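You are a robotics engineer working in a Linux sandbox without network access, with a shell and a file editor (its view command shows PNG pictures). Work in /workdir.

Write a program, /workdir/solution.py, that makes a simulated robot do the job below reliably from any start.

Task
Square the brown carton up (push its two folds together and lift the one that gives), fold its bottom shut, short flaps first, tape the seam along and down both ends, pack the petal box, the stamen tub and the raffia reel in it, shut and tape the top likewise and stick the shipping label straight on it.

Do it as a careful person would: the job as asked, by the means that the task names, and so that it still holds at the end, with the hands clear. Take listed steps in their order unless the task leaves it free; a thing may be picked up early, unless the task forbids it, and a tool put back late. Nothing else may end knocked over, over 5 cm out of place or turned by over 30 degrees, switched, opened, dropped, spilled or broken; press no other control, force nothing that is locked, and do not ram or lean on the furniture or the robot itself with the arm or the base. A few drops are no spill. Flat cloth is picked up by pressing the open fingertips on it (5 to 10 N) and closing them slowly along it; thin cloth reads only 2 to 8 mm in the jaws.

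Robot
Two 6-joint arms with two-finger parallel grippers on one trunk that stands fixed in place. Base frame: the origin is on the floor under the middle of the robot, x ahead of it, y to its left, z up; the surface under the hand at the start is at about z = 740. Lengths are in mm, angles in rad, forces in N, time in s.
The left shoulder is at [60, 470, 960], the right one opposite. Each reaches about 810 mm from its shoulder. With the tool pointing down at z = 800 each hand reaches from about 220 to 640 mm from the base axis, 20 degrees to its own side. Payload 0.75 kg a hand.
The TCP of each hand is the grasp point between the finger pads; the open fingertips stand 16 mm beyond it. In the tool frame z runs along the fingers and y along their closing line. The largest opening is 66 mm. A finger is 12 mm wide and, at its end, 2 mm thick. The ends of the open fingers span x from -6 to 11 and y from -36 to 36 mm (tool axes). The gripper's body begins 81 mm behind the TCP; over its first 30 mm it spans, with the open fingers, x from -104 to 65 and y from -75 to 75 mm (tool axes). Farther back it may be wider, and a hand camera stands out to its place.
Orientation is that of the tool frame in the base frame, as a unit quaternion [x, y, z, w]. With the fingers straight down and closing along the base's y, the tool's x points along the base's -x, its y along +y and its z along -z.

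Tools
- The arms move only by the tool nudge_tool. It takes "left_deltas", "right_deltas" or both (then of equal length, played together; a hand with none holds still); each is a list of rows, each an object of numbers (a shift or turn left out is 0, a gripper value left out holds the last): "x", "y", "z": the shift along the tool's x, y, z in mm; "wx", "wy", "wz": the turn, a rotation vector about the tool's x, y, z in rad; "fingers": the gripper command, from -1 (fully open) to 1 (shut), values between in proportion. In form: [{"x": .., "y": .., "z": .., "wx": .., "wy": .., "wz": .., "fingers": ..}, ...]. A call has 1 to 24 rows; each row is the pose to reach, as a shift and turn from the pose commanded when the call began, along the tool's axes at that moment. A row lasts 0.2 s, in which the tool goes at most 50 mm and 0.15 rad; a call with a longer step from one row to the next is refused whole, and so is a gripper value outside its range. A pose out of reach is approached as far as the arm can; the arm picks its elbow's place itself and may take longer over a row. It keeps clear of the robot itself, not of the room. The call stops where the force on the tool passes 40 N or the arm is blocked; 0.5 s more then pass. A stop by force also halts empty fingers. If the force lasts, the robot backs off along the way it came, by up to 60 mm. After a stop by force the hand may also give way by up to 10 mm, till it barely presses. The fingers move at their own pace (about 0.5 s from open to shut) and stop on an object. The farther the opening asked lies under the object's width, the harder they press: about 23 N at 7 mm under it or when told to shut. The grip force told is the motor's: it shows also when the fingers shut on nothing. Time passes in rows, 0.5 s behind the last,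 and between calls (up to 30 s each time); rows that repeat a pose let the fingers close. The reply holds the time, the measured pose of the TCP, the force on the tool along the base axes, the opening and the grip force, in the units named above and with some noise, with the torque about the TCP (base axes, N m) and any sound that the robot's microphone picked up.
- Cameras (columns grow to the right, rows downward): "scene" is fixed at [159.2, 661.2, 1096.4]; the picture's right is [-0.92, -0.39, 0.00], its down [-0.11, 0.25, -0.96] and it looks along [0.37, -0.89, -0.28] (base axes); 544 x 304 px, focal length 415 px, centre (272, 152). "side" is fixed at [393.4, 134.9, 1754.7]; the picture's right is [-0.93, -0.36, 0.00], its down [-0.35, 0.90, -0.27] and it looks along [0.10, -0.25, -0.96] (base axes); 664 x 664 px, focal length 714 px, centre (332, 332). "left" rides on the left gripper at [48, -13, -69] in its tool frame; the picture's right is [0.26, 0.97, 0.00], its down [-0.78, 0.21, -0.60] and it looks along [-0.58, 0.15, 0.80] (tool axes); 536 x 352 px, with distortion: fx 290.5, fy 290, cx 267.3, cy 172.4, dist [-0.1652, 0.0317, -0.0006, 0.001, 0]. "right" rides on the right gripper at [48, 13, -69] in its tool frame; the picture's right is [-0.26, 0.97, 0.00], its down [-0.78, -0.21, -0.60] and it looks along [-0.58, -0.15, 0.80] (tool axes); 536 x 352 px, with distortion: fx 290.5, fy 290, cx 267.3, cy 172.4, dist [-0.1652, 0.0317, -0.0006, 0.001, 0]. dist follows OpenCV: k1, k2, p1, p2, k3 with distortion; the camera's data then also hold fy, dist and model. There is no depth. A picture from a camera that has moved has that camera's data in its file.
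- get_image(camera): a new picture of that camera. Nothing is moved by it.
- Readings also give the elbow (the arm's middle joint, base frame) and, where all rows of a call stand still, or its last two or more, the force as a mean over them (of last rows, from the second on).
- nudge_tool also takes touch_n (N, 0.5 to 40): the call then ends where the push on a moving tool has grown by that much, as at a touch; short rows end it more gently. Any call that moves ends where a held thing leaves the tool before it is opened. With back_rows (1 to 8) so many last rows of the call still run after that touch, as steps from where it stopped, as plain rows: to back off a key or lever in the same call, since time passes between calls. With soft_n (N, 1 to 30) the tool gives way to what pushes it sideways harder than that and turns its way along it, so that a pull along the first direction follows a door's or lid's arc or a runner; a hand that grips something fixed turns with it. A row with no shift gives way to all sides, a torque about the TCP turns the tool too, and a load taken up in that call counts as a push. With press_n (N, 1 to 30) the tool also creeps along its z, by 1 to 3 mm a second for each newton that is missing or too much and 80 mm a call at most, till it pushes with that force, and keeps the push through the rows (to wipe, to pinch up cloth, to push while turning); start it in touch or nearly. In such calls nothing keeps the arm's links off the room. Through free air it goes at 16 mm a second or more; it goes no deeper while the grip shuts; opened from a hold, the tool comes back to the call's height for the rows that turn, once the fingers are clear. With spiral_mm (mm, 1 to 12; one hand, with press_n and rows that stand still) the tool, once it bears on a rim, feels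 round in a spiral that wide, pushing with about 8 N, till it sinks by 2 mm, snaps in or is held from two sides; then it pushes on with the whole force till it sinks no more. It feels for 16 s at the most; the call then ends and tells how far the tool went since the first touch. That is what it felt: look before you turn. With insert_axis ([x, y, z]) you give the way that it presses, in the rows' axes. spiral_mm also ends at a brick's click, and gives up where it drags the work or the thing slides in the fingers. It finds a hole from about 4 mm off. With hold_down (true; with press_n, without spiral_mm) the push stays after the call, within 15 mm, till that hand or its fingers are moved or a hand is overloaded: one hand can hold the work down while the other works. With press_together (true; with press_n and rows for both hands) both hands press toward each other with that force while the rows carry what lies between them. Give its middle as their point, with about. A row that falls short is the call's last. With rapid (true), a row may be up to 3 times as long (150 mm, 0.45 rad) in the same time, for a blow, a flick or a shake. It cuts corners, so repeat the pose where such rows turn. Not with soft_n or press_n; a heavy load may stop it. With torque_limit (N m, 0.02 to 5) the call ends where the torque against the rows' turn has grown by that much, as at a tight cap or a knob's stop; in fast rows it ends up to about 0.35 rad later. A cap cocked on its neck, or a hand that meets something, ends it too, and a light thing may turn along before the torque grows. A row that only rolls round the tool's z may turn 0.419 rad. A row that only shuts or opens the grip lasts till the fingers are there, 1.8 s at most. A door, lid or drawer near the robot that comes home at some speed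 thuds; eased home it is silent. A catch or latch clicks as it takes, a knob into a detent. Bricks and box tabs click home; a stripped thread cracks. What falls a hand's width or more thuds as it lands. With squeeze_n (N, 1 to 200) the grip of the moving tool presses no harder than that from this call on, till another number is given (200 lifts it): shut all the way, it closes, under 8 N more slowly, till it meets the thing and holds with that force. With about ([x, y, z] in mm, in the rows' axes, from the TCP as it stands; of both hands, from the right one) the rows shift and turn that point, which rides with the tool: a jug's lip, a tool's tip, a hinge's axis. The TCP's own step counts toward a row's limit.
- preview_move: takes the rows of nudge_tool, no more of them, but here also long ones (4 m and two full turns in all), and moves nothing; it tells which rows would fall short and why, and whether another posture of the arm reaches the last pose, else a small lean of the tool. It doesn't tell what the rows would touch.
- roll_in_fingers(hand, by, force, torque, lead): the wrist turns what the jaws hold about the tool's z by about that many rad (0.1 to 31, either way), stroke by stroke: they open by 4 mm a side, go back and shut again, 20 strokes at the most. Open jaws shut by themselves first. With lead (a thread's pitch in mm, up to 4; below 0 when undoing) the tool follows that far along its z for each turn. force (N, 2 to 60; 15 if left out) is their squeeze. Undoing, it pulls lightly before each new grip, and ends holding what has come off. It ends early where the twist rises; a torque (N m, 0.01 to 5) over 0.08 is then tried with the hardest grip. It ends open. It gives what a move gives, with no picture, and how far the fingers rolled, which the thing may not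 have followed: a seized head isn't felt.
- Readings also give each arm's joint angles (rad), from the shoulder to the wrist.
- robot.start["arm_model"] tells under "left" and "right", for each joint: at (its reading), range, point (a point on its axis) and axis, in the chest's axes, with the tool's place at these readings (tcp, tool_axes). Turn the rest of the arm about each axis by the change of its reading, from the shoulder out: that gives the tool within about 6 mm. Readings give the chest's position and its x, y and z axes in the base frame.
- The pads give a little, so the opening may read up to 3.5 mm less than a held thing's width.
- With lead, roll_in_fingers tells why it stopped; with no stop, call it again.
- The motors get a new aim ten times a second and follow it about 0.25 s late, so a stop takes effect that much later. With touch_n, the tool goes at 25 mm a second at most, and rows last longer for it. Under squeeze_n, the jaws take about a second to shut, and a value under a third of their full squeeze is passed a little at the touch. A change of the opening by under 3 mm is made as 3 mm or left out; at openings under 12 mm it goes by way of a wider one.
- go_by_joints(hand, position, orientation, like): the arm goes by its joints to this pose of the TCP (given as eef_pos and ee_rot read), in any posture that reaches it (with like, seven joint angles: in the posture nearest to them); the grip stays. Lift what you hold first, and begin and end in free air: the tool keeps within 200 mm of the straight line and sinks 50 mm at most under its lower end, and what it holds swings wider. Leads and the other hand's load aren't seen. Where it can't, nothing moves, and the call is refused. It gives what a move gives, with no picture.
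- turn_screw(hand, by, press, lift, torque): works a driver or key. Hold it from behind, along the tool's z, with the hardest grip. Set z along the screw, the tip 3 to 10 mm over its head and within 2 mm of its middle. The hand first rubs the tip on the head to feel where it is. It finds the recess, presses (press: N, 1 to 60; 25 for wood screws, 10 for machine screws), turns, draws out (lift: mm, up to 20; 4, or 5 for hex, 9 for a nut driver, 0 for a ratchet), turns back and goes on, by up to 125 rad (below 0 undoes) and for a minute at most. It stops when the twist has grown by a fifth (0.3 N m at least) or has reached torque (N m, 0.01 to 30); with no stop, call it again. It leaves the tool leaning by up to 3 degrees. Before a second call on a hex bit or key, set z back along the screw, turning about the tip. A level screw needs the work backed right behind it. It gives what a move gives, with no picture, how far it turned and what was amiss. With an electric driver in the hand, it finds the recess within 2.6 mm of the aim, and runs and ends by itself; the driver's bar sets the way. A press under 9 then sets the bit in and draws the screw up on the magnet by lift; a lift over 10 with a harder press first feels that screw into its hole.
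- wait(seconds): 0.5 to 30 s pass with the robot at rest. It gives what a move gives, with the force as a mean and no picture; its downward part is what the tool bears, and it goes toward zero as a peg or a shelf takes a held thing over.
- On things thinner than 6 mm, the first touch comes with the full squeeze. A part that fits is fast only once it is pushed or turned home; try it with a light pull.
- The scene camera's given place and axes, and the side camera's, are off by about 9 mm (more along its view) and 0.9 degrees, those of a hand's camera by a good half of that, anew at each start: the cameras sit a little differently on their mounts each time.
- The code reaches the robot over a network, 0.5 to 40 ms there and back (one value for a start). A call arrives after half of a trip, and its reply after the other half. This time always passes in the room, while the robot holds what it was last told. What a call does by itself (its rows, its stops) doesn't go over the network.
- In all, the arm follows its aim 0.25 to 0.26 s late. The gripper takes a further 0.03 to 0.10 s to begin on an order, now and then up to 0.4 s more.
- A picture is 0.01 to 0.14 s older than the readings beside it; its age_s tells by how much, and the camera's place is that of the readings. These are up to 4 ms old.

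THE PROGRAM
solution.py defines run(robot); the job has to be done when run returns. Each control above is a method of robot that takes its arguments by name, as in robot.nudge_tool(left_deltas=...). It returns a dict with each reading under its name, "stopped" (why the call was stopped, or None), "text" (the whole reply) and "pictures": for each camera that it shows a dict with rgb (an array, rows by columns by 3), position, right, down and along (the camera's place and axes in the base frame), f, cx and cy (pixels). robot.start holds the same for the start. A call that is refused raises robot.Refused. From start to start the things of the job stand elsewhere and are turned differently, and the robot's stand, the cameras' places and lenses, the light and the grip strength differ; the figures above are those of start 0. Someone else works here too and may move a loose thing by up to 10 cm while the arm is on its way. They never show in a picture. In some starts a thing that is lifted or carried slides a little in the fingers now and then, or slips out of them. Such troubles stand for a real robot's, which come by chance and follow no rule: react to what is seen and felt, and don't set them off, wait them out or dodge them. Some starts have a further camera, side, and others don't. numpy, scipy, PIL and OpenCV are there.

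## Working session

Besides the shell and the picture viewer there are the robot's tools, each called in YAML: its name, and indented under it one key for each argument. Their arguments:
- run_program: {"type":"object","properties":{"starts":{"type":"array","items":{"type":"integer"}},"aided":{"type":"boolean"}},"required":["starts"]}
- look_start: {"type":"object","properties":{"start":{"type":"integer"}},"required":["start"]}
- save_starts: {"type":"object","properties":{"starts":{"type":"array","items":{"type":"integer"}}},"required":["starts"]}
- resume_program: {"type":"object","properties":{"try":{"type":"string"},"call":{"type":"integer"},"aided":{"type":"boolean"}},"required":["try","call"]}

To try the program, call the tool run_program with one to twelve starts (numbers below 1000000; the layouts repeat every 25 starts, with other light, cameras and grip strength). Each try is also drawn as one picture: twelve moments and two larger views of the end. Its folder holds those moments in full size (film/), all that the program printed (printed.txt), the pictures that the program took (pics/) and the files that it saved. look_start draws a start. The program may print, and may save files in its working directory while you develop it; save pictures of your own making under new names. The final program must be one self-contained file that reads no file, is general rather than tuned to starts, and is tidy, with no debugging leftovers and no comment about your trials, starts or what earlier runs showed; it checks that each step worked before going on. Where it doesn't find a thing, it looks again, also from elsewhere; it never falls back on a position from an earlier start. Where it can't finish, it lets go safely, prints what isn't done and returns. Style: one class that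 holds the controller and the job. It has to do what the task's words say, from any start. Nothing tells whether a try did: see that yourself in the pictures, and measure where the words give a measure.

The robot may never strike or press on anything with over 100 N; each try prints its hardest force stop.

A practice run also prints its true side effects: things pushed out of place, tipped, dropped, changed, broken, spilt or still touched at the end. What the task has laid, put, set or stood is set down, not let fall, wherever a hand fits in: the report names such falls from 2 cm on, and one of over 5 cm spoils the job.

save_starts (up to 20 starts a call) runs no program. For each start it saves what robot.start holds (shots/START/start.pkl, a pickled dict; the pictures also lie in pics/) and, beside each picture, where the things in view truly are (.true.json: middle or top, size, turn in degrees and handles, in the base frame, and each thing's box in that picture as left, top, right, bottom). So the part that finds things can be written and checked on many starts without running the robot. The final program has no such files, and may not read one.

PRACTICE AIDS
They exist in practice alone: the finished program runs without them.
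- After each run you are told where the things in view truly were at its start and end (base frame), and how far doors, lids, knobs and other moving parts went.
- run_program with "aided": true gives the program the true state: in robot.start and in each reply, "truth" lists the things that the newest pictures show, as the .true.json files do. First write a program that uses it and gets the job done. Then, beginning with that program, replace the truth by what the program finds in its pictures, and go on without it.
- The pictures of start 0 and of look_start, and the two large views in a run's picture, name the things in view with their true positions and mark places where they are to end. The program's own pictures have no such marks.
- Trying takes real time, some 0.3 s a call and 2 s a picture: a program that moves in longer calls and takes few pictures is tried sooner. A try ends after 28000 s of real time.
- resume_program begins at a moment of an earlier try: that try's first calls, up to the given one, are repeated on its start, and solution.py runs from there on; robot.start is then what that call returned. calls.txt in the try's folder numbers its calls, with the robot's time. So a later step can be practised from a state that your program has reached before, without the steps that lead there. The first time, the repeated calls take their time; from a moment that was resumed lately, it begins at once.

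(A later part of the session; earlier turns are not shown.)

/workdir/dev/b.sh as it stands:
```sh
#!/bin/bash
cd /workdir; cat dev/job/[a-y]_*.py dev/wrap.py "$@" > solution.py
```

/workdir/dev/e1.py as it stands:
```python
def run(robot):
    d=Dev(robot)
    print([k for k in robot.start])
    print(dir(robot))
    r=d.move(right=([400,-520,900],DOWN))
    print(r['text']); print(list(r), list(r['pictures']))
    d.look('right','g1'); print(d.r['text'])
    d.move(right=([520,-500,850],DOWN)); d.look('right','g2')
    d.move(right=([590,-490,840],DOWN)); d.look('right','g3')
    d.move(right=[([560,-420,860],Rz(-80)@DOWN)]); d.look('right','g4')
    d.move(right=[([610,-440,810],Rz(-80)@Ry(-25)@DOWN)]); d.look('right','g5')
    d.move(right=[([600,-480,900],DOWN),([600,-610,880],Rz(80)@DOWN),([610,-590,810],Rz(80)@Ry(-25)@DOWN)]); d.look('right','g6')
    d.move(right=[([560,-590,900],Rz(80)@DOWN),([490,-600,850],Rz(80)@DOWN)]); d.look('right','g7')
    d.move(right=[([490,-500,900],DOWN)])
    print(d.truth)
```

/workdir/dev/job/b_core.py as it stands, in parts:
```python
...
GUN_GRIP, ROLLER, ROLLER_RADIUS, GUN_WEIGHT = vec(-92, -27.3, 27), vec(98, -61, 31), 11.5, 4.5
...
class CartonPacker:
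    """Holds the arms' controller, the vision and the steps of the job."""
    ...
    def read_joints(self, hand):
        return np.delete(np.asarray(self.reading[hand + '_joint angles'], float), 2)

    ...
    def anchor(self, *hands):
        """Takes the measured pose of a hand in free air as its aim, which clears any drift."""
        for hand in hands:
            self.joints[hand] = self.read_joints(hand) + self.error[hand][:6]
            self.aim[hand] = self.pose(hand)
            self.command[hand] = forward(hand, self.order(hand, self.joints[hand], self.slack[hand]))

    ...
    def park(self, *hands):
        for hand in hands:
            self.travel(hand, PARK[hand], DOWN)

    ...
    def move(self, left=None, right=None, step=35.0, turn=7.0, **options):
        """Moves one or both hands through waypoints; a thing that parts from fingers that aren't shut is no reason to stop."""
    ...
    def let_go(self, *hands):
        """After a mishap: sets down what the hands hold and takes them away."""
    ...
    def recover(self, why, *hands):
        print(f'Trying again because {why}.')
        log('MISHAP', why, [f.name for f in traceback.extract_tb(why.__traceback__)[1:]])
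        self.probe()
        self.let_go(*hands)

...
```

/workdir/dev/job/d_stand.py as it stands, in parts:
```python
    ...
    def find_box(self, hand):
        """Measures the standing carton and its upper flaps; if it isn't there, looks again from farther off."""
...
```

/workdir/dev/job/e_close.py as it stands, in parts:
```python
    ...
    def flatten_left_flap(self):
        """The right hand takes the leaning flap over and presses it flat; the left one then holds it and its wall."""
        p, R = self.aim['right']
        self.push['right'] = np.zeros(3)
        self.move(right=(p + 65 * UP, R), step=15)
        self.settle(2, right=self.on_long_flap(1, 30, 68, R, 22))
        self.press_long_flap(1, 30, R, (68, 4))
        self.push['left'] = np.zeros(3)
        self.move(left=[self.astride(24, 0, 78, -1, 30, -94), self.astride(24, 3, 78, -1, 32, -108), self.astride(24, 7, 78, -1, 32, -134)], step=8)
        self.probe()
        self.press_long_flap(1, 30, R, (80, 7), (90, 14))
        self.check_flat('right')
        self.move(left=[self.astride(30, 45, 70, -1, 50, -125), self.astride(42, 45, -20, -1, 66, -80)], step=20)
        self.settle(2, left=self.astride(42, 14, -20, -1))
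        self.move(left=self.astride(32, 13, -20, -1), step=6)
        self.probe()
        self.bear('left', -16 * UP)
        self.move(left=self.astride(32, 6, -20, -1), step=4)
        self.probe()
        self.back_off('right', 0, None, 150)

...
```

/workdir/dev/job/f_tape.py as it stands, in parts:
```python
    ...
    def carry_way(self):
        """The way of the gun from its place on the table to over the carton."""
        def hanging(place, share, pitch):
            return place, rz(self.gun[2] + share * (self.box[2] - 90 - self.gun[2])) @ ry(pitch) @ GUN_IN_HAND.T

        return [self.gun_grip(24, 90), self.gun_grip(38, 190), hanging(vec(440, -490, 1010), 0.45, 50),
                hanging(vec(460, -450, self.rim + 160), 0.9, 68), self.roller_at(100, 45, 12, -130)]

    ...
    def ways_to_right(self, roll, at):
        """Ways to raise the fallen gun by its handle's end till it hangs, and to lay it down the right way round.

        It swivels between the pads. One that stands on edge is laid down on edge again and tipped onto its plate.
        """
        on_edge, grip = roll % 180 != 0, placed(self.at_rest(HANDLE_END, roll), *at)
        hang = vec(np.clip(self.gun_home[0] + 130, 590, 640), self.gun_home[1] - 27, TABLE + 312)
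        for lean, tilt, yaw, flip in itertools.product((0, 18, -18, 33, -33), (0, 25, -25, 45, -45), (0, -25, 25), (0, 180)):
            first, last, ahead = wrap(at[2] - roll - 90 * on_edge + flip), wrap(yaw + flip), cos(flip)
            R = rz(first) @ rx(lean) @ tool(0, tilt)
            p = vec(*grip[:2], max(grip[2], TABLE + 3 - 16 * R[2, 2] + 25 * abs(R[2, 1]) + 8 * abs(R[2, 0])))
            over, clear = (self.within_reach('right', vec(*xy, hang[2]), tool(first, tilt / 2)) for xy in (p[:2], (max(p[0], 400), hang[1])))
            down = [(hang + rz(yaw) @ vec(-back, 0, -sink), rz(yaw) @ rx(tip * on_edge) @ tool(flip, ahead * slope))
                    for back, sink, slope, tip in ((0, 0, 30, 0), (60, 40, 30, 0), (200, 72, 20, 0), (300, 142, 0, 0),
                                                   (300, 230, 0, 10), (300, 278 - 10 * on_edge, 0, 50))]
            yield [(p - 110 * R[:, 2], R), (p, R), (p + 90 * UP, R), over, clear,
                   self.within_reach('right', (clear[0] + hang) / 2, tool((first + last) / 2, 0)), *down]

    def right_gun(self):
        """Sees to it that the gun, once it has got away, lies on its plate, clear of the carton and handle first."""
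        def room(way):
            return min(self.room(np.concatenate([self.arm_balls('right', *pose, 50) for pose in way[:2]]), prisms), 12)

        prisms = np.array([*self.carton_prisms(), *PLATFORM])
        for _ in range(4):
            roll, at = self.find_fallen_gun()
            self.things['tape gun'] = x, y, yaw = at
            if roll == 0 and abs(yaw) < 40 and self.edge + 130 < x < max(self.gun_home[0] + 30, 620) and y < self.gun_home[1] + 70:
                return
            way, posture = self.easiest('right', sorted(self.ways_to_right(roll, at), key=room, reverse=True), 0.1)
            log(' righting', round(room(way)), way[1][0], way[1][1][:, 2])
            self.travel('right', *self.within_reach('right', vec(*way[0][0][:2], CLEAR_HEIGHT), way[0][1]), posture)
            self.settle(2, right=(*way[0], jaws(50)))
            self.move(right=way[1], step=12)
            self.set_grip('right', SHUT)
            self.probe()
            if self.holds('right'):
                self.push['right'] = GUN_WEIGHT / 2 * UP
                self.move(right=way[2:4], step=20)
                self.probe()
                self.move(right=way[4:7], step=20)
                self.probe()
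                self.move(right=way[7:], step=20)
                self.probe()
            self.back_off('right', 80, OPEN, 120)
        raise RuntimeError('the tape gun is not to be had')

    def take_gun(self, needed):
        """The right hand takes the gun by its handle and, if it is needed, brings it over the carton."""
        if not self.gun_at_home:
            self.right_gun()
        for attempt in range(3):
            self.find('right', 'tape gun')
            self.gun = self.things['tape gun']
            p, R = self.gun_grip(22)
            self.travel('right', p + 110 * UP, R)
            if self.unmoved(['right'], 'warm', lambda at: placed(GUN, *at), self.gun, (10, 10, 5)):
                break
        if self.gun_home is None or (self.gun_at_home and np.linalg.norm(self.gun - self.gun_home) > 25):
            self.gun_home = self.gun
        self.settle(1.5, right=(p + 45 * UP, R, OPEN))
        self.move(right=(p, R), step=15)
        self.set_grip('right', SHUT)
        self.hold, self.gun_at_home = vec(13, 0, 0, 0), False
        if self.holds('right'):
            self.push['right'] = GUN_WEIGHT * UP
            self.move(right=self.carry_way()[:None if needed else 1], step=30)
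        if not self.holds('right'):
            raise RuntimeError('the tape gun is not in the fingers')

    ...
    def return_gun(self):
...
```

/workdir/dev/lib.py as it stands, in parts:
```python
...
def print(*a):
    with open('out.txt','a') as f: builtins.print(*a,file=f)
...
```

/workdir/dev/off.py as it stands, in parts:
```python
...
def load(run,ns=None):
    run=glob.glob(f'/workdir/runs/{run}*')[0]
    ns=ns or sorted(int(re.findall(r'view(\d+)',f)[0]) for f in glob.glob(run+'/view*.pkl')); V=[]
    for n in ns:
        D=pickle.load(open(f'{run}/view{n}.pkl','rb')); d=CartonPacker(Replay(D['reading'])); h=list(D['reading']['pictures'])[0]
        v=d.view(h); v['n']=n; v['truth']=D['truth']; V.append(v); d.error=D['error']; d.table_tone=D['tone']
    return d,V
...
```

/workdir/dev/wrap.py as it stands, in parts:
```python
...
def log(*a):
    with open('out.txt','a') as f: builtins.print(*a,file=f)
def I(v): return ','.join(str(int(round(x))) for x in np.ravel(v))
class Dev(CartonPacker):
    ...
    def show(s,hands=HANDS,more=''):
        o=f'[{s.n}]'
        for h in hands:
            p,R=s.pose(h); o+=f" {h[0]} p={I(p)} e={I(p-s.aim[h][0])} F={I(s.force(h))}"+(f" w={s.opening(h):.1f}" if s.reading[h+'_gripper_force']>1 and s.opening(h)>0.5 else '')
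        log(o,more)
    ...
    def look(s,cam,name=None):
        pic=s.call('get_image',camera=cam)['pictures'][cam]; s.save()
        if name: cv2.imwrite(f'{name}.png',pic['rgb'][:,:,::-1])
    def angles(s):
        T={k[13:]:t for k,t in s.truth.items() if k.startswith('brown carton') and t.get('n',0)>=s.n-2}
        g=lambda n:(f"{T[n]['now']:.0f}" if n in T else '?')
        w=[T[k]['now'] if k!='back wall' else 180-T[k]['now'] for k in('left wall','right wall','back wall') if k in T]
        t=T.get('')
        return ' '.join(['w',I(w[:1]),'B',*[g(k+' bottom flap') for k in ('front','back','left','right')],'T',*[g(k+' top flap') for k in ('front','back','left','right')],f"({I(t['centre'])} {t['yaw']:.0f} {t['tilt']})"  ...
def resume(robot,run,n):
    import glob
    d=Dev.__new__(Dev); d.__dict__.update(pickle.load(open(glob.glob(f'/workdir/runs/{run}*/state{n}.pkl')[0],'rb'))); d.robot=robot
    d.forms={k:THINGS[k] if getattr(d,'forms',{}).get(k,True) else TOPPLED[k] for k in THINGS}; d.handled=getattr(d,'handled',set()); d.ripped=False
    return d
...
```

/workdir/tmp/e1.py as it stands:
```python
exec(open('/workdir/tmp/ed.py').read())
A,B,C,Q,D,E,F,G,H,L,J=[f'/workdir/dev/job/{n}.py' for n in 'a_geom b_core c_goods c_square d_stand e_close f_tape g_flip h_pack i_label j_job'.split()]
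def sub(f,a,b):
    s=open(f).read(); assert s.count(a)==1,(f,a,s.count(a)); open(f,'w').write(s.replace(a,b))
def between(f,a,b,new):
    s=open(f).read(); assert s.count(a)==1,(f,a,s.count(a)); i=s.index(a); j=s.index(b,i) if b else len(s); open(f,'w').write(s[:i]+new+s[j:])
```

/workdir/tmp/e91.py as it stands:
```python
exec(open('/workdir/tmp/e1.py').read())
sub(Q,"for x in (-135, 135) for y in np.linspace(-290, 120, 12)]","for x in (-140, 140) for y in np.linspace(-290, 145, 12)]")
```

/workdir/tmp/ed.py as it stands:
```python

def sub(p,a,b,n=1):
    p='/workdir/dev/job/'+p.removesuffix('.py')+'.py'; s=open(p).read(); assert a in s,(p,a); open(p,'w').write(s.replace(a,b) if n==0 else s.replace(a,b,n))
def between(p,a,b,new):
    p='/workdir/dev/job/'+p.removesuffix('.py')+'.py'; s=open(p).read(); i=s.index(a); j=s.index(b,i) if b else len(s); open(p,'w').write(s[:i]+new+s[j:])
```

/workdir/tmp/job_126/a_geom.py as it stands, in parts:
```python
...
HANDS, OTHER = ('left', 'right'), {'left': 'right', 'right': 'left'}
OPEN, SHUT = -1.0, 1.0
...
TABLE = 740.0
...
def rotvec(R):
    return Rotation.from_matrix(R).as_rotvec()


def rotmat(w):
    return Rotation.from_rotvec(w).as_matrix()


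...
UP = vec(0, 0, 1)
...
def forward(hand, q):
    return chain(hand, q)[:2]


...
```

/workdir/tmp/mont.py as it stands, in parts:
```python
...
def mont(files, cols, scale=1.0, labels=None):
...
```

run_program:
  starts: [2,10,4]
  aided: true

```text
start 2: the program ran to its end; ended at 374 s after 337 calls; force stops 0; side effects: none; picture: runs/130_start2/film.png
truly, at the start (base frame, mm): brown carton middle [435.0, -215.0, 742.0], turned -90.0 degrees; petal box middle [303.0, 22.0, 760.0], turned 111.0 degrees; brown carton inside top [390.0, -215.0, 828.0], turned -90.0 degrees; stamen tub middle [425.0, 115.0, 769.0], turned -90.0 degrees; raffia reel middle [425.0, 15.0, 765.0], turned -90.0 degrees; shipping label middle [549.0, 55.0, 815.0], turned -90.0 degrees; brown carton left bottom flap middle [345.0, -180.0, 749.0], turned to 0.0 degrees (shut 90.0, open 0.0); brown carton front bottom flap middle [341.0, -215.0, 742.0], turned to 0.0 degrees (shut 90.0, open 0.0); brown carton left wall middle [435.0, -180.0, 749.0], turned to 2.0 degrees (shut 90.0, open 0.0); brown carton back bottom flap middle [341.0, -385.0, 752.0], turned to 0.0 degrees (shut 90.0, open 0.0); brown carton back wall middle [435.0, -385.0, 752.0], turned to 178.0 degrees (shut 90.0, open 0.0); brown carton left top flap middle [525.0, -180.0, 749.0], turned to 0.0 degrees (shut 90.0, open 0.0); brown carton front top flap middle [529.0, -215.0, 742.0], turned to 0.0 degrees (shut 90.0, open 0.0); brown carton back top flap middle [529.0, -385.0, 752.0], turned to 0.0 degrees (shut 90.0, open 0.0); label feeder middle [575.0, 55.0, 777.0], turned -90.0 degrees
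truly, at the end (base frame, mm): brown carton middle [401.0, -162.0, 742.0], turned -85.0 degrees; petal box middle [303.0, 22.0, 760.0], turned 111.0 degrees; brown carton inside top [356.0, -165.0, 828.0], turned -85.0 degrees; stamen tub middle [425.0, 115.0, 769.0], turned -90.0 degrees; raffia reel middle [425.0, 15.0, 765.0], turned -90.0 degrees; shipping label middle [549.0, 55.0, 815.0], turned -90.0 degrees; red tape gun middle [447.0, -619.0, 769.0], turned 0.0 degrees; brown carton right wall middle [417.0, -366.0, 745.0], turned to 2.0 degrees (shut 90.0, open 0.0); brown carton right top flap middle [507.0, -359.0, 745.0], turned to -0.1 degrees (shut 90.0, open 0.0); brown carton back bottom flap middle [321.0, -339.0, 752.0], turned to -0.4 degrees (shut 90.0, open 0.0); brown carton back wall middle [414.0, -331.0, 752.0], turned to 178.0 degrees (shut 90.0, open 0.0); brown carton back top flap middle [508.0, -324.0, 751.0], turned to 0.5 degrees (shut 90.0, open 0.0)
truly, parts that move: brown carton left bottom flap turns from 90 (shut) to 0 (open) degrees: 0 at the start, 0 to 0.1 on the way, 0 at the end; brown carton front bottom flap turns from 90 (shut) to 0 (open) degrees: 0 at the start, 0 to 0.3 on the way, 0.3 at the end; brown carton left wall turns from 90 (shut) to 0 (open) degrees: 2 at the start, 2 to 2 on the way, 2 at the end; brown carton back bottom flap turns from 90 (shut) to 0 (open) degrees: 0 at the start, -0.4 to 0 on the way, -0.4 at the end; brown carton back wall turns from 90 (shut) to 0 (open) degrees: 178 at the start, 178 to 178 on the way, 178 at the end; brown carton left top flap turns from 90 (shut) to 0 (open) degrees: 0 at the start, 0 to 0.3 on the way, 0.2 at the end; brown carton front top flap turns from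 90 (shut) to 0 (open) degrees: 0 at the start, 0 to 0.3 on the way, 0.1 at the end; brown carton back top flap turns from 90 (shut) to 0 (open) degrees: 0 at the start, 0 to 0.5 on the way, 0.5 at the end

start 10: the program ran to its end; ended at 125 s after 114 calls; force stops 0; side effects: none; picture: runs/130_start10/film.png
truly, at the start (base frame, mm): brown carton middle [485.0, -115.0, 742.0], turned -90.0 degrees; petal box middle [375.0, 160.0, 760.0], turned -90.0 degrees; brown carton inside top [440.0, -115.0, 828.0], turned -90.0 degrees; stamen tub middle [475.0, 215.0, 769.0], turned -90.0 degrees; raffia reel middle [475.0, 115.0, 765.0], turned -90.0 degrees; shipping label middle [599.0, 155.0, 815.0], turned -90.0 degrees; brown carton front bottom flap middle [391.0, -115.0, 742.0], turned to 0.0 degrees (shut 90.0, open 0.0); brown carton left bottom flap middle [395.0, -80.0, 749.0], turned to 0.0 degrees (shut 90.0, open 0.0); brown carton left wall middle [485.0, -80.0, 749.0], turned to 2.0 degrees (shut 90.0, open 0.0); brown carton back bottom flap middle [391.0, -285.0, 752.0], turned to 0.0 degrees (shut 90.0, open 0.0); brown carton back wall middle [485.0, -285.0, 752.0], turned to 178.0 degrees (shut 90.0, open 0.0); brown carton left top flap middle [575.0, -80.0, 749.0], turned to 0.0 degrees (shut 90.0, open 0.0); brown carton front top flap middle [579.0, -115.0, 742.0], turned to 0.0 degrees (shut 90.0, open 0.0); brown carton back top flap middle [579.0, -285.0, 752.0], turned to 0.0 degrees (shut 90.0, open 0.0); label feeder middle [625.0, 155.0, 777.0], turned -90.0 degrees; red tape gun middle [510.0, -519.0, 769.0], turned 0.0 degrees
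truly, at the end (base frame, mm): brown carton middle [513.0, -107.0, 742.0], turned -103.0 degrees; petal box middle [375.0, 160.0, 760.0], turned -90.0 degrees; brown carton inside top [469.0, -98.0, 829.0], turned -103.0 degrees; stamen tub middle [475.0, 215.0, 769.0], turned -90.0 degrees; raffia reel middle [475.0, 115.0, 765.0], turned -90.0 degrees; shipping label middle [599.0, 155.0, 815.0], turned -90.0 degrees; red tape gun middle [609.0, -461.0, 769.0], turned -62.0 degrees; brown carton back top flap middle [566.0, -294.0, 751.0], turned to 0.4 degrees (shut 90.0, open 0.0); brown carton back wall middle [475.0, -273.0, 751.0], turned to 178.0 degrees (shut 90.0, open 0.0)
truly, parts that move: brown carton front bottom flap turns from 90 (shut) to 0 (open) degrees: 0 at the start, 0 to 0.4 on the way, 0.4 at the end; brown carton left bottom flap turns from 90 (shut) to 0 (open) degrees: 0 at the start, 0 to 0 on the way, -0 at the end; brown carton left wall turns from 90 (shut) to 0 (open) degrees: 2 at the start, 2 to 2 on the way, 2 at the end; brown carton back bottom flap turns from 90 (shut) to 0 (open) degrees: 0 at the start, 0 to 0.3 on the way, 0.3 at the end; brown carton back wall turns from 90 (shut) to 0 (open) degrees: 178 at the start, 178 to 178 on the way, 178 at the end; brown carton left top flap turns from 90 (shut) to 0 (open) degrees: 0 at the start, 0 to 0.2 on the way, 0.2 at the end; brown carton front top flap turns from 90 (shut) to 0 (open) degrees: 0 at the start, 0 to 0 on the way, -0 at the end; brown carton back top flap turns from 90 (shut) to 0 (open) degrees: 0 at the start, -0.1 to 0.4 on the way, 0.4 at the end

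start 4: the program ran to its end; ended at 128 s after 118 calls; force stops 0; side effects: none; picture: runs/130_start4/film.png
truly, at the start (base frame, mm): brown carton middle [481.0, -191.0, 742.0], turned -87.0 degrees; petal box middle [329.0, 209.0, 760.0], turned -116.0 degrees; brown carton inside top [436.0, -193.0, 828.0], turned -87.0 degrees; stamen tub middle [429.0, 209.0, 769.0], turned -80.0 degrees; raffia reel middle [428.0, 103.0, 765.0], turned -81.0 degrees; shipping label middle [535.0, 132.0, 815.0], turned -56.0 degrees; brown carton left bottom flap middle [389.0, -160.0, 749.0], turned to 0.0 degrees (shut 90.0, open 0.0); brown carton front bottom flap middle [387.0, -195.0, 742.0], turned to 0.0 degrees (shut 90.0, open 0.0); brown carton left wall middle [479.0, -156.0, 749.0], turned to 2.0 degrees (shut 90.0, open 0.0); brown carton back bottom flap middle [395.0, -365.0, 752.0], turned to 0.0 degrees (shut 90.0, open 0.0); brown carton left top flap middle [569.0, -151.0, 749.0], turned to 0.0 degrees (shut 90.0, open 0.0); brown carton front top flap middle [575.0, -186.0, 742.0], turned to 0.0 degrees (shut 90.0, open 0.0); brown carton back wall middle [489.0, -361.0, 752.0], turned to 178.0 degrees (shut 90.0, open 0.0); label feeder middle [557.0, 146.0, 777.0], turned -56.0 degrees; brown carton back top flap middle [583.0, -356.0, 752.0], turned to 0.0 degrees (shut 90.0, open 0.0)
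truly, at the end (base frame, mm): brown carton middle [515.0, -61.0, 742.0], turned -94.0 degrees; petal box middle [329.0, 209.0, 760.0], turned -116.0 degrees; brown carton inside top [470.0, -58.0, 829.0], turned -94.0 degrees; stamen tub middle [429.0, 209.0, 769.0], turned -80.0 degrees; raffia reel middle [428.0, 103.0, 765.0], turned -81.0 degrees; shipping label middle [535.0, 132.0, 815.0], turned -56.0 degrees; red tape gun middle [603.0, -557.0, 767.0], turned -46.0 degrees
truly, parts that move: brown carton left bottom flap turns from 90 (shut) to 0 (open) degrees: 0 at the start, 0 to 0.3 on the way, 0.3 at the end; brown carton front bottom flap turns from 90 (shut) to 0 (open) degrees: 0 at the start, -0.1 to 0 on the way, -0 at the end; brown carton left wall turns from 90 (shut) to 0 (open) degrees: 2 at the start, 2 to 2 on the way, 2 at the end; brown carton back bottom flap turns from 90 (shut) to 0 (open) degrees: 0 at the start, 0 to 0.1 on the way, 0.1 at the end; brown carton left top flap turns from 90 (shut) to 0 (open) degrees: 0 at the start, 0 to 0.2 on the way, 0.2 at the end; brown carton front top flap turns from 90 (shut) to 0 (open) degrees: 0 at the start, 0 to 0.2 on the way, 0.1 at the end; brown carton back wall turns from 90 (shut) to 0 (open) degrees: 178 at the start, 178 to 178 on the way, 178 at the end; brown carton back top flap turns from 90 (shut) to 0 (open) degrees: 0 at the start, 0 to 0.3 on the way, 0.3 at the end
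```

```bash
cd /workdir; for s in 2 10 4; do echo "--- $s"; grep -vE "^  s|^ last|^calib|^edge" runs/130_start$s/out.txt | sed -E 's/np\.float(32|64)\(([-0-9]+)\.[0-9]*\)/\2/g; s/array//g' | cut -c1-260; done
```

```text
--- 2
TAKEN 74 [ 491.4 -612.8    0.4]
  TEXT 75 ['heard: thud']
[77] r p=300,-540,1110 e=0,0,0 F=6,-1,4 603,-380,772 yaw -97.0 tilt 167 STALE
DROP 0 2.54 603,-380,772 yaw -97.0 tilt 167 STALE
 fallen 626.0 -292.0 80.0 0.72 [(-1940, 0, ([ 648.3, -407.5,  -93.2])), (1298, 180, ([ 590.2, -421.8,  -96.8])), (-520, -90, ([ 561.1, -417.8, -105.2])), (-1355, 90, ([ 643.3, -428.5,  -98.3]))]
 righting 12 [ 637.2 -258.2  765.9] [ 0.3 -0.  -1. ]
[111] r p=640,-259,768 e=3,-1,2 F=-9,-4,2 w=23.1 606,-380,784 yaw -99.0 tilt 165
[113] r p=539,-295,1044 e=3,0,-8 F=0,0,-8 w=21.8 516,-329,899 yaw -96.0 tilt 107
[116] r p=624,-640,1039 e=2,0,-13 F=13,-4,-2 w=21.6 658,-616,893 yaw -1.0 tilt 77
[119] r p=322,-643,777 e=1,-4,3 F=-4,0,22 w=21.6 467,-621,773 yaw 0.0 tilt 6
 fallen 374.0 -644.0 0.0 0.79 [(3271, 0, ([ 499.5, -615. ,   -0.1])), (709, 180, ([ 219. , -618.4, -179.1])), (1822, -90, ([ 506. , -651.7,    8.8])), (1694, 90, ([ 498.6, -609.3,    3.1]))]
TAKEN 162 [ 496.4 -613.9    1.2]
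[165] r p=300,-540,1111 e=0,0,1 F=6,-1,3 454,-518,769 yaw -57.0 tilt 0
DROP 1 1.85 454,-518,769 yaw -57.0 tilt 0
 fallen 390.0 -460.0 -60.0 0.77 [(2341, 0, ([ 481.9, -549. ,  -56.5])), (19, 180, ([ 340.4, -331.6,  122.7])), (526, -90, ([ 440.3, -580.5,  -52.8])), (932, 90, ([ 483.5, -544.3,  -56.1]))]
 righting 12 [ 366.3 -424.1  771. ] [ 0.  0. -1.]
[197] r p=366,-424,771 e=0,0,0 F=2,1,5 w=21.6 454,-519,769 yaw -56.0 tilt 0
[199] r p=364,-426,1050 e=-2,-2,-2 F=1,0,-8 w=21.4 397,-440,907 yaw -58.0 tilt 79
[201] r p=619,-642,1049 e=-2,-3,-3 F=-3,1,-4 w=21.8 677,-619,912 yaw -1.0 tilt 72
[204] r p=320,-642,775 e=-1,-3,1 F=0,0,2 w=21.8 456,-622,771 yaw 0.0 tilt 1
 fallen 366.0 -644.0 0.0 0.8 [(3324, 0, ([ 490.1, -617.1,   -1. ])), (667, 180, ([ 209.8, -615.1,  179.8])), (1898, -90, ([ 495.9, -653.7,    7.9])), (1674, 90, ([ 489.1, -610.4,    2.5]))]
TAKEN 244 [ 486.8 -615.9   -0.1]
[247] r p=300,-540,1111 e=0,0,1 F=4,-2,4 625,-302,767 yaw -99.0 tilt 176 STALE
DROP 0 2.11 625,-302,767 yaw -99.0 tilt 176 STALE
 fallen 654.0 -216.0 80.0 0.72 [(-1555, 0, ([ 651.4, -364.2, -101.7])), (1041, 180, ([ 611.7, -343.4,  -98.2])), (-82, -90, ([ 562.9, -321.2, -116.2])), (-1282, 90, ([ 642.9, -100.7,   83.2]))]
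 righting 12 [ 662.8 -181.   767.7] [ 0.3  0.4 -0.9]
[283] r p=665,-178,780 e=3,3,12 F=-12,-5,3 w=24.8 626,-301,768 yaw -101.0 tilt 174
[285] r p=539,-231,1049 e=1,1,-3 F=0,0,-8 w=21.4 517,-249,898 yaw -97.0 tilt 109
[288] r p=622,-643,1046 e=1,-3,-6 F=14,-5,0 w=21.6 654,-619,896 yaw -4.0 tilt 87
[291] r p=321,-641,778 e=0,-1,4 F=1,-1,2 w=21.8 473,-620,774 yaw 0.0 tilt 2
 fallen 382.0 -644.0 0.0 0.81 [(3254, 0, ([ 506.4, -616.2,    0.6])), (721, 180, ([ 226.1, -622.6, -178.6])), (1799, -90, ([ 514.2, -653.4,    9.4])), (1702, 90, ([ 506. , -610.7,    3.9]))]
TAKEN 333 [ 503.2 -615.2    1.8]
[337] r p=388,-642,891 e=0,0,0 F=-1,1,-5 447,-619,769 yaw 0.0 tilt 0
--- 10
TAKEN 76 [ 542.9 -510.9    0.6]
[79] r p=301,-540,1111 e=1,0,1 F=6,-2,3 416,-408,776 yaw -63.0 tilt 3
DROP 0 2.17 416,-408,776 yaw -63.0 tilt 3
 fallen 358.0 -336.0 -60.0 0.78 [(1437, 0, ([ 439. , -439.7,  -64.5])), (54, 180, ([ 324.5, -204. ,  116.8])), (-224, -90, ([ 392.3, -467.1,  -64.1])), (375, 90, ([ 445.3, -436.5,  -64.9]))]
 righting 12 [ 342.  -299.8  771. ] [ 0.  0. -1.]
[111] r p=341,-302,770 e=-1,-2,-1 F=-1,1,5 w=19.4 415,-408,776 yaw -63.0 tilt 3
[113] r p=343,-301,1046 e=1,-1,-6 F=1,1,-9 w=18.6 370,-333,920 yaw -89.0 tilt 81
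  TEXT 114 ['stopped in row 24 (right hand): the held thing left the tool; the commanded pose is now the measured one']
[114] l p=304,323,1111 e=2,0,0 F=0,1,-2 r p=605,-539,1052 e=0,0,0 F=-4,1,-3 
TRACE RuntimeError('an arm was stopped on its way') 
   main: d.take_gun(k<DROPS); log('TAKEN',d.n,d.gun); d.gun=d.gun_home 
   take_gun: self.right_gun() 
   right_gun: self.move(right=way[4:7], step=20) 
   check_stop: raise RuntimeError('an arm was stopped on its way')
--- 4
TAKEN 78 [ 500.2 -579.6  -23.2]
[81] r p=301,-541,1110 e=1,-1,0 F=6,-2,3 532,-425,778 yaw -90.0 tilt 2
DROP 0 2.35 532,-425,778 yaw -90.0 tilt 2
 fallen 510.0 -340.0 -90.0 0.81 [(1394, 0, ([ 535.7, -465.9,  -91.1])), (-15, 180, ([ 542.1, -186. ,   89.3])), (175, -90, ([ 490.3, -470. ,  -85.9])), (658, 90, ([ 541.2, -466.3,  -92.3]))]
 righting 12 [ 511.5 -297.4  771. ] [ 0.  0. -1.]
[114] r p=513,-298,772 e=1,0,1 F=1,1,9 w=19.5 534,-427,778 yaw -91.0 tilt 2
[116] r p=514,-298,1051 e=3,0,-1 F=-10,-4,-9 w=18.5 534,-342,926 yaw -104.0 tilt 79
  TEXT 118 ['stopped in row 7 (right hand): the held thing left the tool; the commanded pose is now the measured one']
[118] l p=298,331,1112 e=1,0,1 F=-1,1,-1 r p=630,-609,1052 e=0,0,0 F=5,-2,3 
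TRACE RuntimeError('an arm was stopped on its way') 
   main: d.take_gun(k<DROPS); log('TAKEN',d.n,d.gun); d.gun=d.gun_home 
   take_gun: self.right_gun() 
   right_gun: self.move(right=way[4:7], step=20) 
   check_stop: raise RuntimeError('an arm was stopped on its way')
```

```bash
cd /workdir && python3 - <<'E'
import pickle,sys,cv2,glob
sys.path.insert(0,'tmp'); from mont import mont
for s,ns in ((2,(72,73,74,160,161)),(10,(74,75,76,110,112)),(4,(76,77,78,113,115,117))):
    o=[]
    for n in ns:
        try: r=pickle.load(open(f'runs/130_start{s}/state{n}.pkl','rb'))['reading']; o.append((n,r['right_gripper_width'],r['right_gripper_force']))
        except Exception as e: pass
    print(s,o)
fs=['runs/130_start2/p196.png','runs/130_start2/p198.png','runs/130_start2/p200.png','runs/130_start10/p110.png','runs/130_start10/p112.png','runs/130_start4/p115.png']
cv2.imwrite('tmp/a.png',mont(fs,3,0.75))
E
```

```text
2 [(72, 65.9, 0.0), (73, 21.6, 28.7), (74, 21.6, 28.9), (160, 65.5, 0.0), (161, 21.6, 29.2)]
10 [(74, 65.9, 0.1), (75, 21.7, 33.1), (76, 21.7, 32.9), (110, 19.4, 33.4), (112, 18.6, 33.1)]
4 [(76, 66.0, 0.0), (77, 21.8, 31.8), (78, 21.8, 32.0), (113, 19.5, 32.7), (115, 18.5, 32.0)]
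```

View /workdir/tmp/a.png

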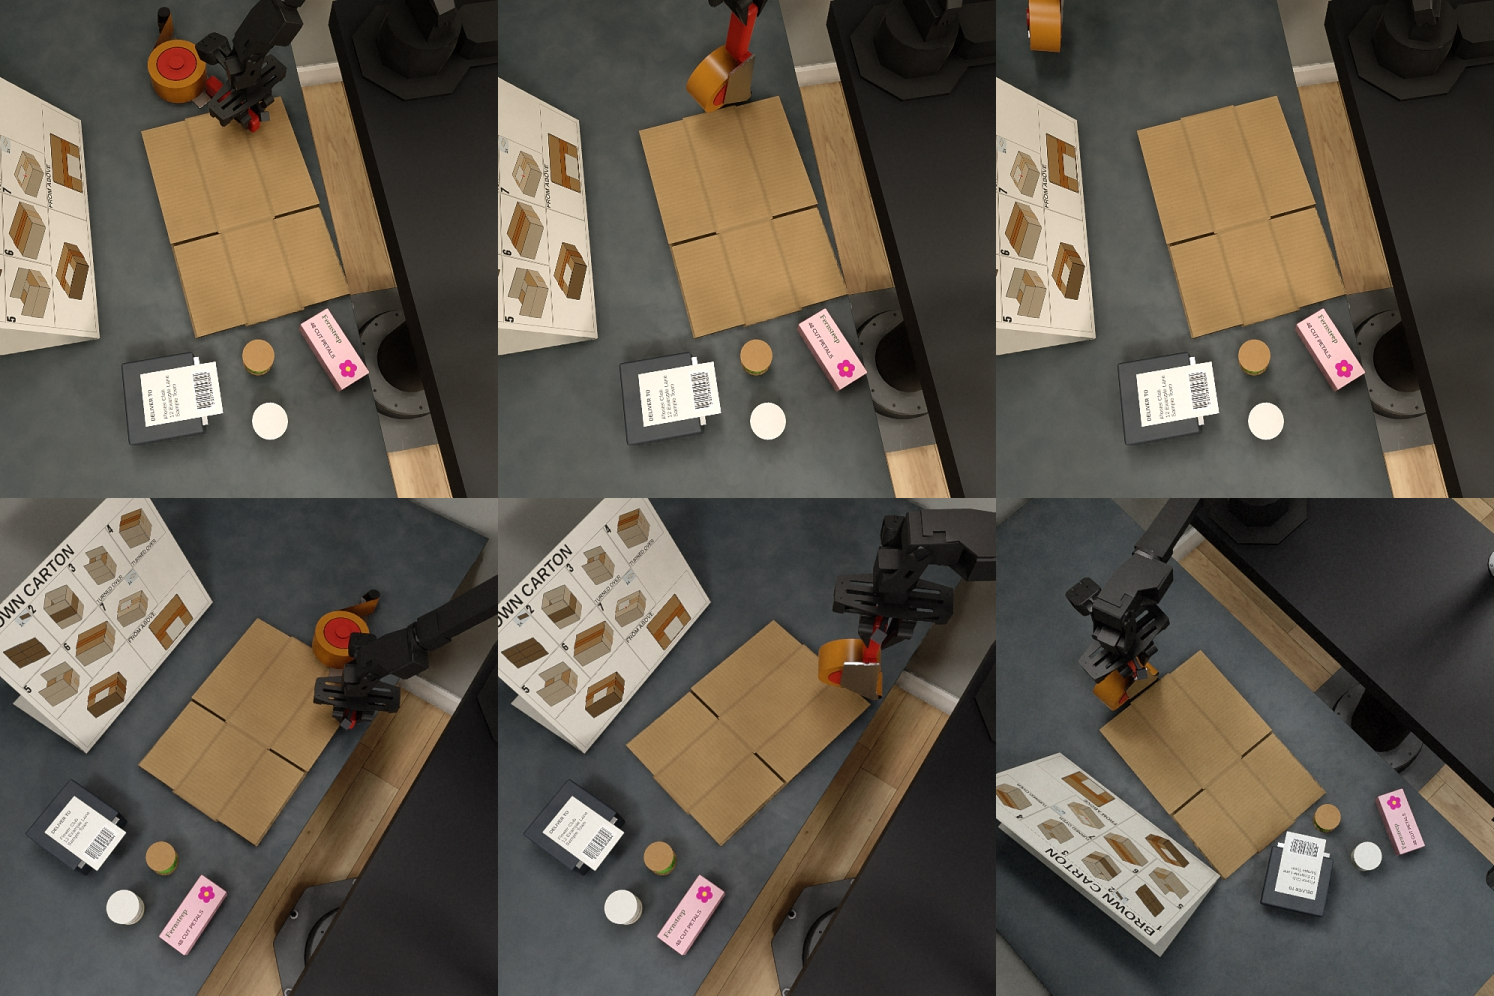

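```bash
cd /workdir && cat > tmp/e92.py <<'E'
exec(open('/workdir/tmp/e1.py').read())
sub(F,"max(grip[2], TABLE + 3 - 16","max(grip[2] + 5, TABLE + 3 - 16")
sub(F,"TABLE + 312)","TABLE + 318)")
sub(F,"((0, 0, 30, 0), (60, 40, 30, 0), (200, 72, 20, 0), (300, 142, 0, 0),\n                                                   (300, 230, 0, 10), (300, 278 - 10 * on_edge, 0, 50))","((0, 0, 30, 0), (60, 35, 30, 0), (200, 70, 20, 0), (300, 140, 0, 0),\n                                                   (300, 230, 0, 10), (300, 272, 0, 50))")
sub(F,"self.push['right'] = GUN_WEIGHT / 2 * UP","self.push['right'] = GUN_WEIGHT * UP")
sub(F,"""                self.move(right=way[7:], step=20)""","""                self.push['right'] = np.zeros(3)
                self.move(right=way[7:], step=20)""")
E
python3 tmp/e92.py; ls runs/126_start214/state52*; sed -n 526,531p runs/126_start214/calls.txt | cut -c1-120; cat > dev/r214.py <<'E'
def gun(d):
    t=d.truth['red tape gun']; return f"{I(t['centre'])} yaw {t['yaw']} tilt {t['tilt']}"+('' if t['n']>=d.n-1 else ' STALE')
def probe(s):
    s.look('side' if 'side' in s.has else 'scene',f'p{s.n}'); s.show(HANDS,gun(s)+' '+s.angles())
def main(robot):
    d=resume(robot,'126_start214',529); Dev.probe=probe; d.command['left']=forward('left',d.read_joints('left'))
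    d.let_go('right'); d.move(left=()); d.probe(); d.find_box('right'); d.take_gun(False); d.return_gun(); d.probe()
    rng=np.random.default_rng(SEED); full=lambda: CartonPacker.carry_way(d)
    for k in range(DROPS+1):
        back=k%2; at=rng.uniform(2.0,3.5)
        def part(u):
            w=full(); i=int(u); (p0,R0,*_),(p1,R1,*_)=w[i],w[i+1]; s=u-i
            return p0+s*(p1-p0),R0@rotmat(s*rotvec(R0.T@R1))
        for attempt in range(3):
            try:
                Dev.carry_way=(lambda s: full()[:5]) if back else (lambda s: full()[:3])
                d.move(left=()); d.take_gun(k<DROPS); break
            except RuntimeError as why: Dev.carry_way=CartonPacker.carry_way; d.recover(why,'right')
        else: return
        log('TAKEN',d.n,d.gun); d.gun=d.gun_home
        if k==DROPS: Dev.carry_way=CartonPacker.carry_way; d.return_gun(); d.probe(); return
        way=([full()[3]]*(at<3) if back else [full()[3]]*(at>3))+[part(at),(*part(at+(-0.4 if back else 0.4)),OPEN)]
        d.move(right=way,step=30); d.push['right']=np.zeros(3); d.anchor('right')
        d.park('right'); d.gun_at_home=False; d.probe()
        log('DROP',back,round(at,2),gun(d)); d.find_box('right')
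DROPS,SEED=4,1
E
bash dev/b.sh dev/r214.py
```

```text
runs/126_start214/state52.pkl
runs/126_start214/state520.pkl
runs/126_start214/state521.pkl
runs/126_start214/state522.pkl
runs/126_start214/state523.pkl
runs/126_start214/state524.pkl
runs/126_start214/state525.pkl
runs/126_start214/state526.pkl
runs/126_start214/state527.pkl
runs/126_start214/state529.pkl
526 561.7 s get_image
527 564.0 s nudge_tool
528 569.2 s nudge_tool
529 569.2 s get_image
530 571.8 s nudge_tool
531 573.1 s go_by_joints
```

resume_program:
  try: "126_start214"
  call: 529
  aided: true

```text
start 214: the program ran to its end; ended at 619 s after 44 calls; force stops 0; side effects: carton back bottom is still touched; tape gun is still touched; picture: runs/131_start214/film.png
truly, at the start (base frame, mm): brown carton middle [447.0, -156.0, 742.0], turned -87.0 degrees; petal box middle [325.0, 169.0, 760.0], turned 121.0 degrees; brown carton inside top [403.0, -158.0, 828.0], turned -87.0 degrees; stamen tub middle [452.0, 214.0, 769.0], turned -97.0 degrees; raffia reel middle [452.0, 108.0, 765.0], turned -62.0 degrees; shipping label middle [578.0, 133.0, 815.0], turned -98.0 degrees; brown carton left bottom flap middle [356.0, -125.0, 749.0], turned to 0.0 degrees (shut 90.0, open 0.0); brown carton front bottom flap middle [353.0, -160.0, 742.0], turned to 0.0 degrees (shut 90.0, open 0.0); brown carton left wall middle [446.0, -121.0, 749.0], turned to 2.0 degrees (shut 90.0, open 0.0); brown carton back bottom flap middle [361.0, -330.0, 752.0], turned to 0.0 degrees (shut 90.0, open 0.0); label feeder middle [604.0, 130.0, 777.0], turned -98.0 degrees; brown carton back wall middle [455.0, -326.0, 752.0], turned to 178.0 degrees (shut 90.0, open 0.0); brown carton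 right bottom flap middle [366.0, -365.0, 745.0], turned to -0.0 degrees (shut 90.0, open 0.0); brown carton left top flap middle [536.0, -117.0, 749.0], turned to 0.0 degrees (shut 90.0, open 0.0); brown carton front top flap middle [541.0, -152.0, 742.0], turned to 0.0 degrees (shut 90.0, open 0.0); brown carton back top flap middle [548.0, -322.0, 752.0], turned to 0.0 degrees (shut 90.0, open 0.0)
truly, at the end (base frame, mm): brown carton middle [392.0, -211.0, 876.0], turned -18.0 degrees; petal box middle [334.0, 214.0, 760.0], turned -148.0 degrees; brown carton inside top [418.0, -128.0, 921.0], turned -18.0 degrees; stamen tub middle [452.0, 214.0, 769.0], turned -97.0 degrees; raffia reel middle [452.0, 108.0, 765.0], turned -62.0 degrees; shipping label middle [578.0, 133.0, 815.0], turned -98.0 degrees; brown carton left bottom flap middle [344.0, -105.0, 923.0], turned to 90.0 degrees (shut 90.0, open 0.0); brown carton left wall middle [303.0, -91.0, 876.0], turned to 89.2 degrees (shut 90.0, open 0.0); brown carton front bottom flap middle [405.0, -170.0, 927.0], turned to 90.3 degrees (shut 90.0, open 0.0); brown carton back bottom flap middle [433.0, -87.0, 927.0], turned to 90.3 degrees (shut 90.0, open 0.0); brown carton back wall middle [446.0, -46.0, 876.0], turned to 90.8 degrees (shut 90.0, open 0.0); brown carton left top flap middle [303.0, -91.0, 787.0], turned to 0.0 degrees (shut 90.0, open 0.0); brown carton right bottom flap middle [494.0, -152.0, 923.0], turned to 90.0 degrees (shut 90.0, open 0.0); brown carton front top flap middle [392.0, -211.0, 783.0], turned to -0.3 degrees (shut 90.0, open 0.0); brown carton back top flap middle [446.0, -48.0, 783.0], turned to 2.7 degrees (shut 90.0, open 0.0); brown carton right wall middle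 [535.0, -165.0, 876.0], turned to 89.2 degrees (shut 90.0, open 0.0)
truly, parts that move: brown carton left bottom flap turns from 90 (shut) to 0 (open) degrees: 0 at the start, 0 to 103.8 on the way, 90 at the end; brown carton front bottom flap turns from 90 (shut) to 0 (open) degrees: 0 at the start, -3.3 to 90.3 on the way, 90.3 at the end; brown carton left wall turns from 90 (shut) to 0 (open) degrees: 2 at the start, 2 to 135 on the way, 89.2 at the end; brown carton back bottom flap turns from 90 (shut) to 0 (open) degrees: 0 at the start, -7.8 to 90.3 on the way, 90.3 at the end; brown carton back wall turns from 90 (shut) to 0 (open) degrees: 178 at the start, 45 to 178 on the way, 90.8 at the end; brown carton right bottom flap turns from 90 (shut) to 0 (open) degrees: -0 at the start, -0 to 108.6 on the way, 90 at the end; brown carton left top flap turns from 90 (shut) to 0 (open) degrees: 0 at the start, 0 to 0 on the way, 0 at the end; brown carton front top flap turns from 90 (shut) to 0 (open) degrees: 0 at the start, -0.6 to 3.1 on the way, -0.3 at the end
```

```bash
cd /workdir; grep -vE "^  s|^ last|^calib|^edge" runs/131_start214/out.txt | sed -E 's/np\.float(32|64)\(([-0-9]+)\.[0-9]*\)/\2/g; s/array//g' | cut -c1-260; python3 - <<'E'
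import glob,sys,cv2
sys.path.insert(0,'tmp'); from mont import mont
fs=sorted(glob.glob('runs/131_start214/p*.png'))+sorted(glob.glob('runs/131_start214/film/*'))[-2:]
print(fs); cv2.imwrite('tmp/a.png',mont(fs,3,0.7))
E
```

```text
[533] l p=336,-109,946 e=0,0,5 F=1,-6,18 r p=299,-541,1110 e=-1,-1,0 F=4,-1,4 551,-257,1110 yaw 25.0 tilt 102 STALE w 89 B 90 90 90 90 T -0 2 0 ? (389,-215,876 -18 90)
 fallen 402.0 -276.0 -30.0 0.71 [(-185, 0, ([ 518.8, -328.1,  -32.8])), (-106, 180, ([ 507.1, -360. ,  -29.7])), (1088, -90, ([ 488.5, -376.3,  -35.3])), (721, 90, ([ 523.4, -326.3,  -35.8]))]
 righting 6 [ 370.5 -254.7  770.8] [-0.4  0.7 -0.6]
[572] l p=334,-109,946 e=-2,0,5 F=0,0,16 r p=370,-254,772 e=0,0,2 F=1,-2,8 w=49.7 477,-283,789 yaw -18.0 tilt 90 w 89 B 90 90 90 90 T -0 ? 0 -0 (389,-215,876 -18 90)
  TEXT 573 ['heard: thud', 'stopped in row 15 (right hand): the held thing left the tool; the commanded pose is now the measured one']
[573] l p=335,-109,946 e=-1,0,5 F=1,1,1 r p=368,-252,1060 e=0,0,0 F=-1,-1,-2 
TRACE RuntimeError('an arm was stopped on its way') 
   main: d.let_go('right'); d.move(left=()); d.probe(); d.find_box('right'); d.take_gun(False); d.return_gun(); d.probe 
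   take_gun: self.right_gun() 
   right_gun: self.move(right=way[2:4], step=20) 
   check_stop: raise RuntimeError('an arm was stopped on its way')
['runs/131_start214/p532.png', 'runs/131_start214/p571.png', 'runs/131_start214/film/10_562s.png', 'runs/131_start214/film/11_619s.png']
```

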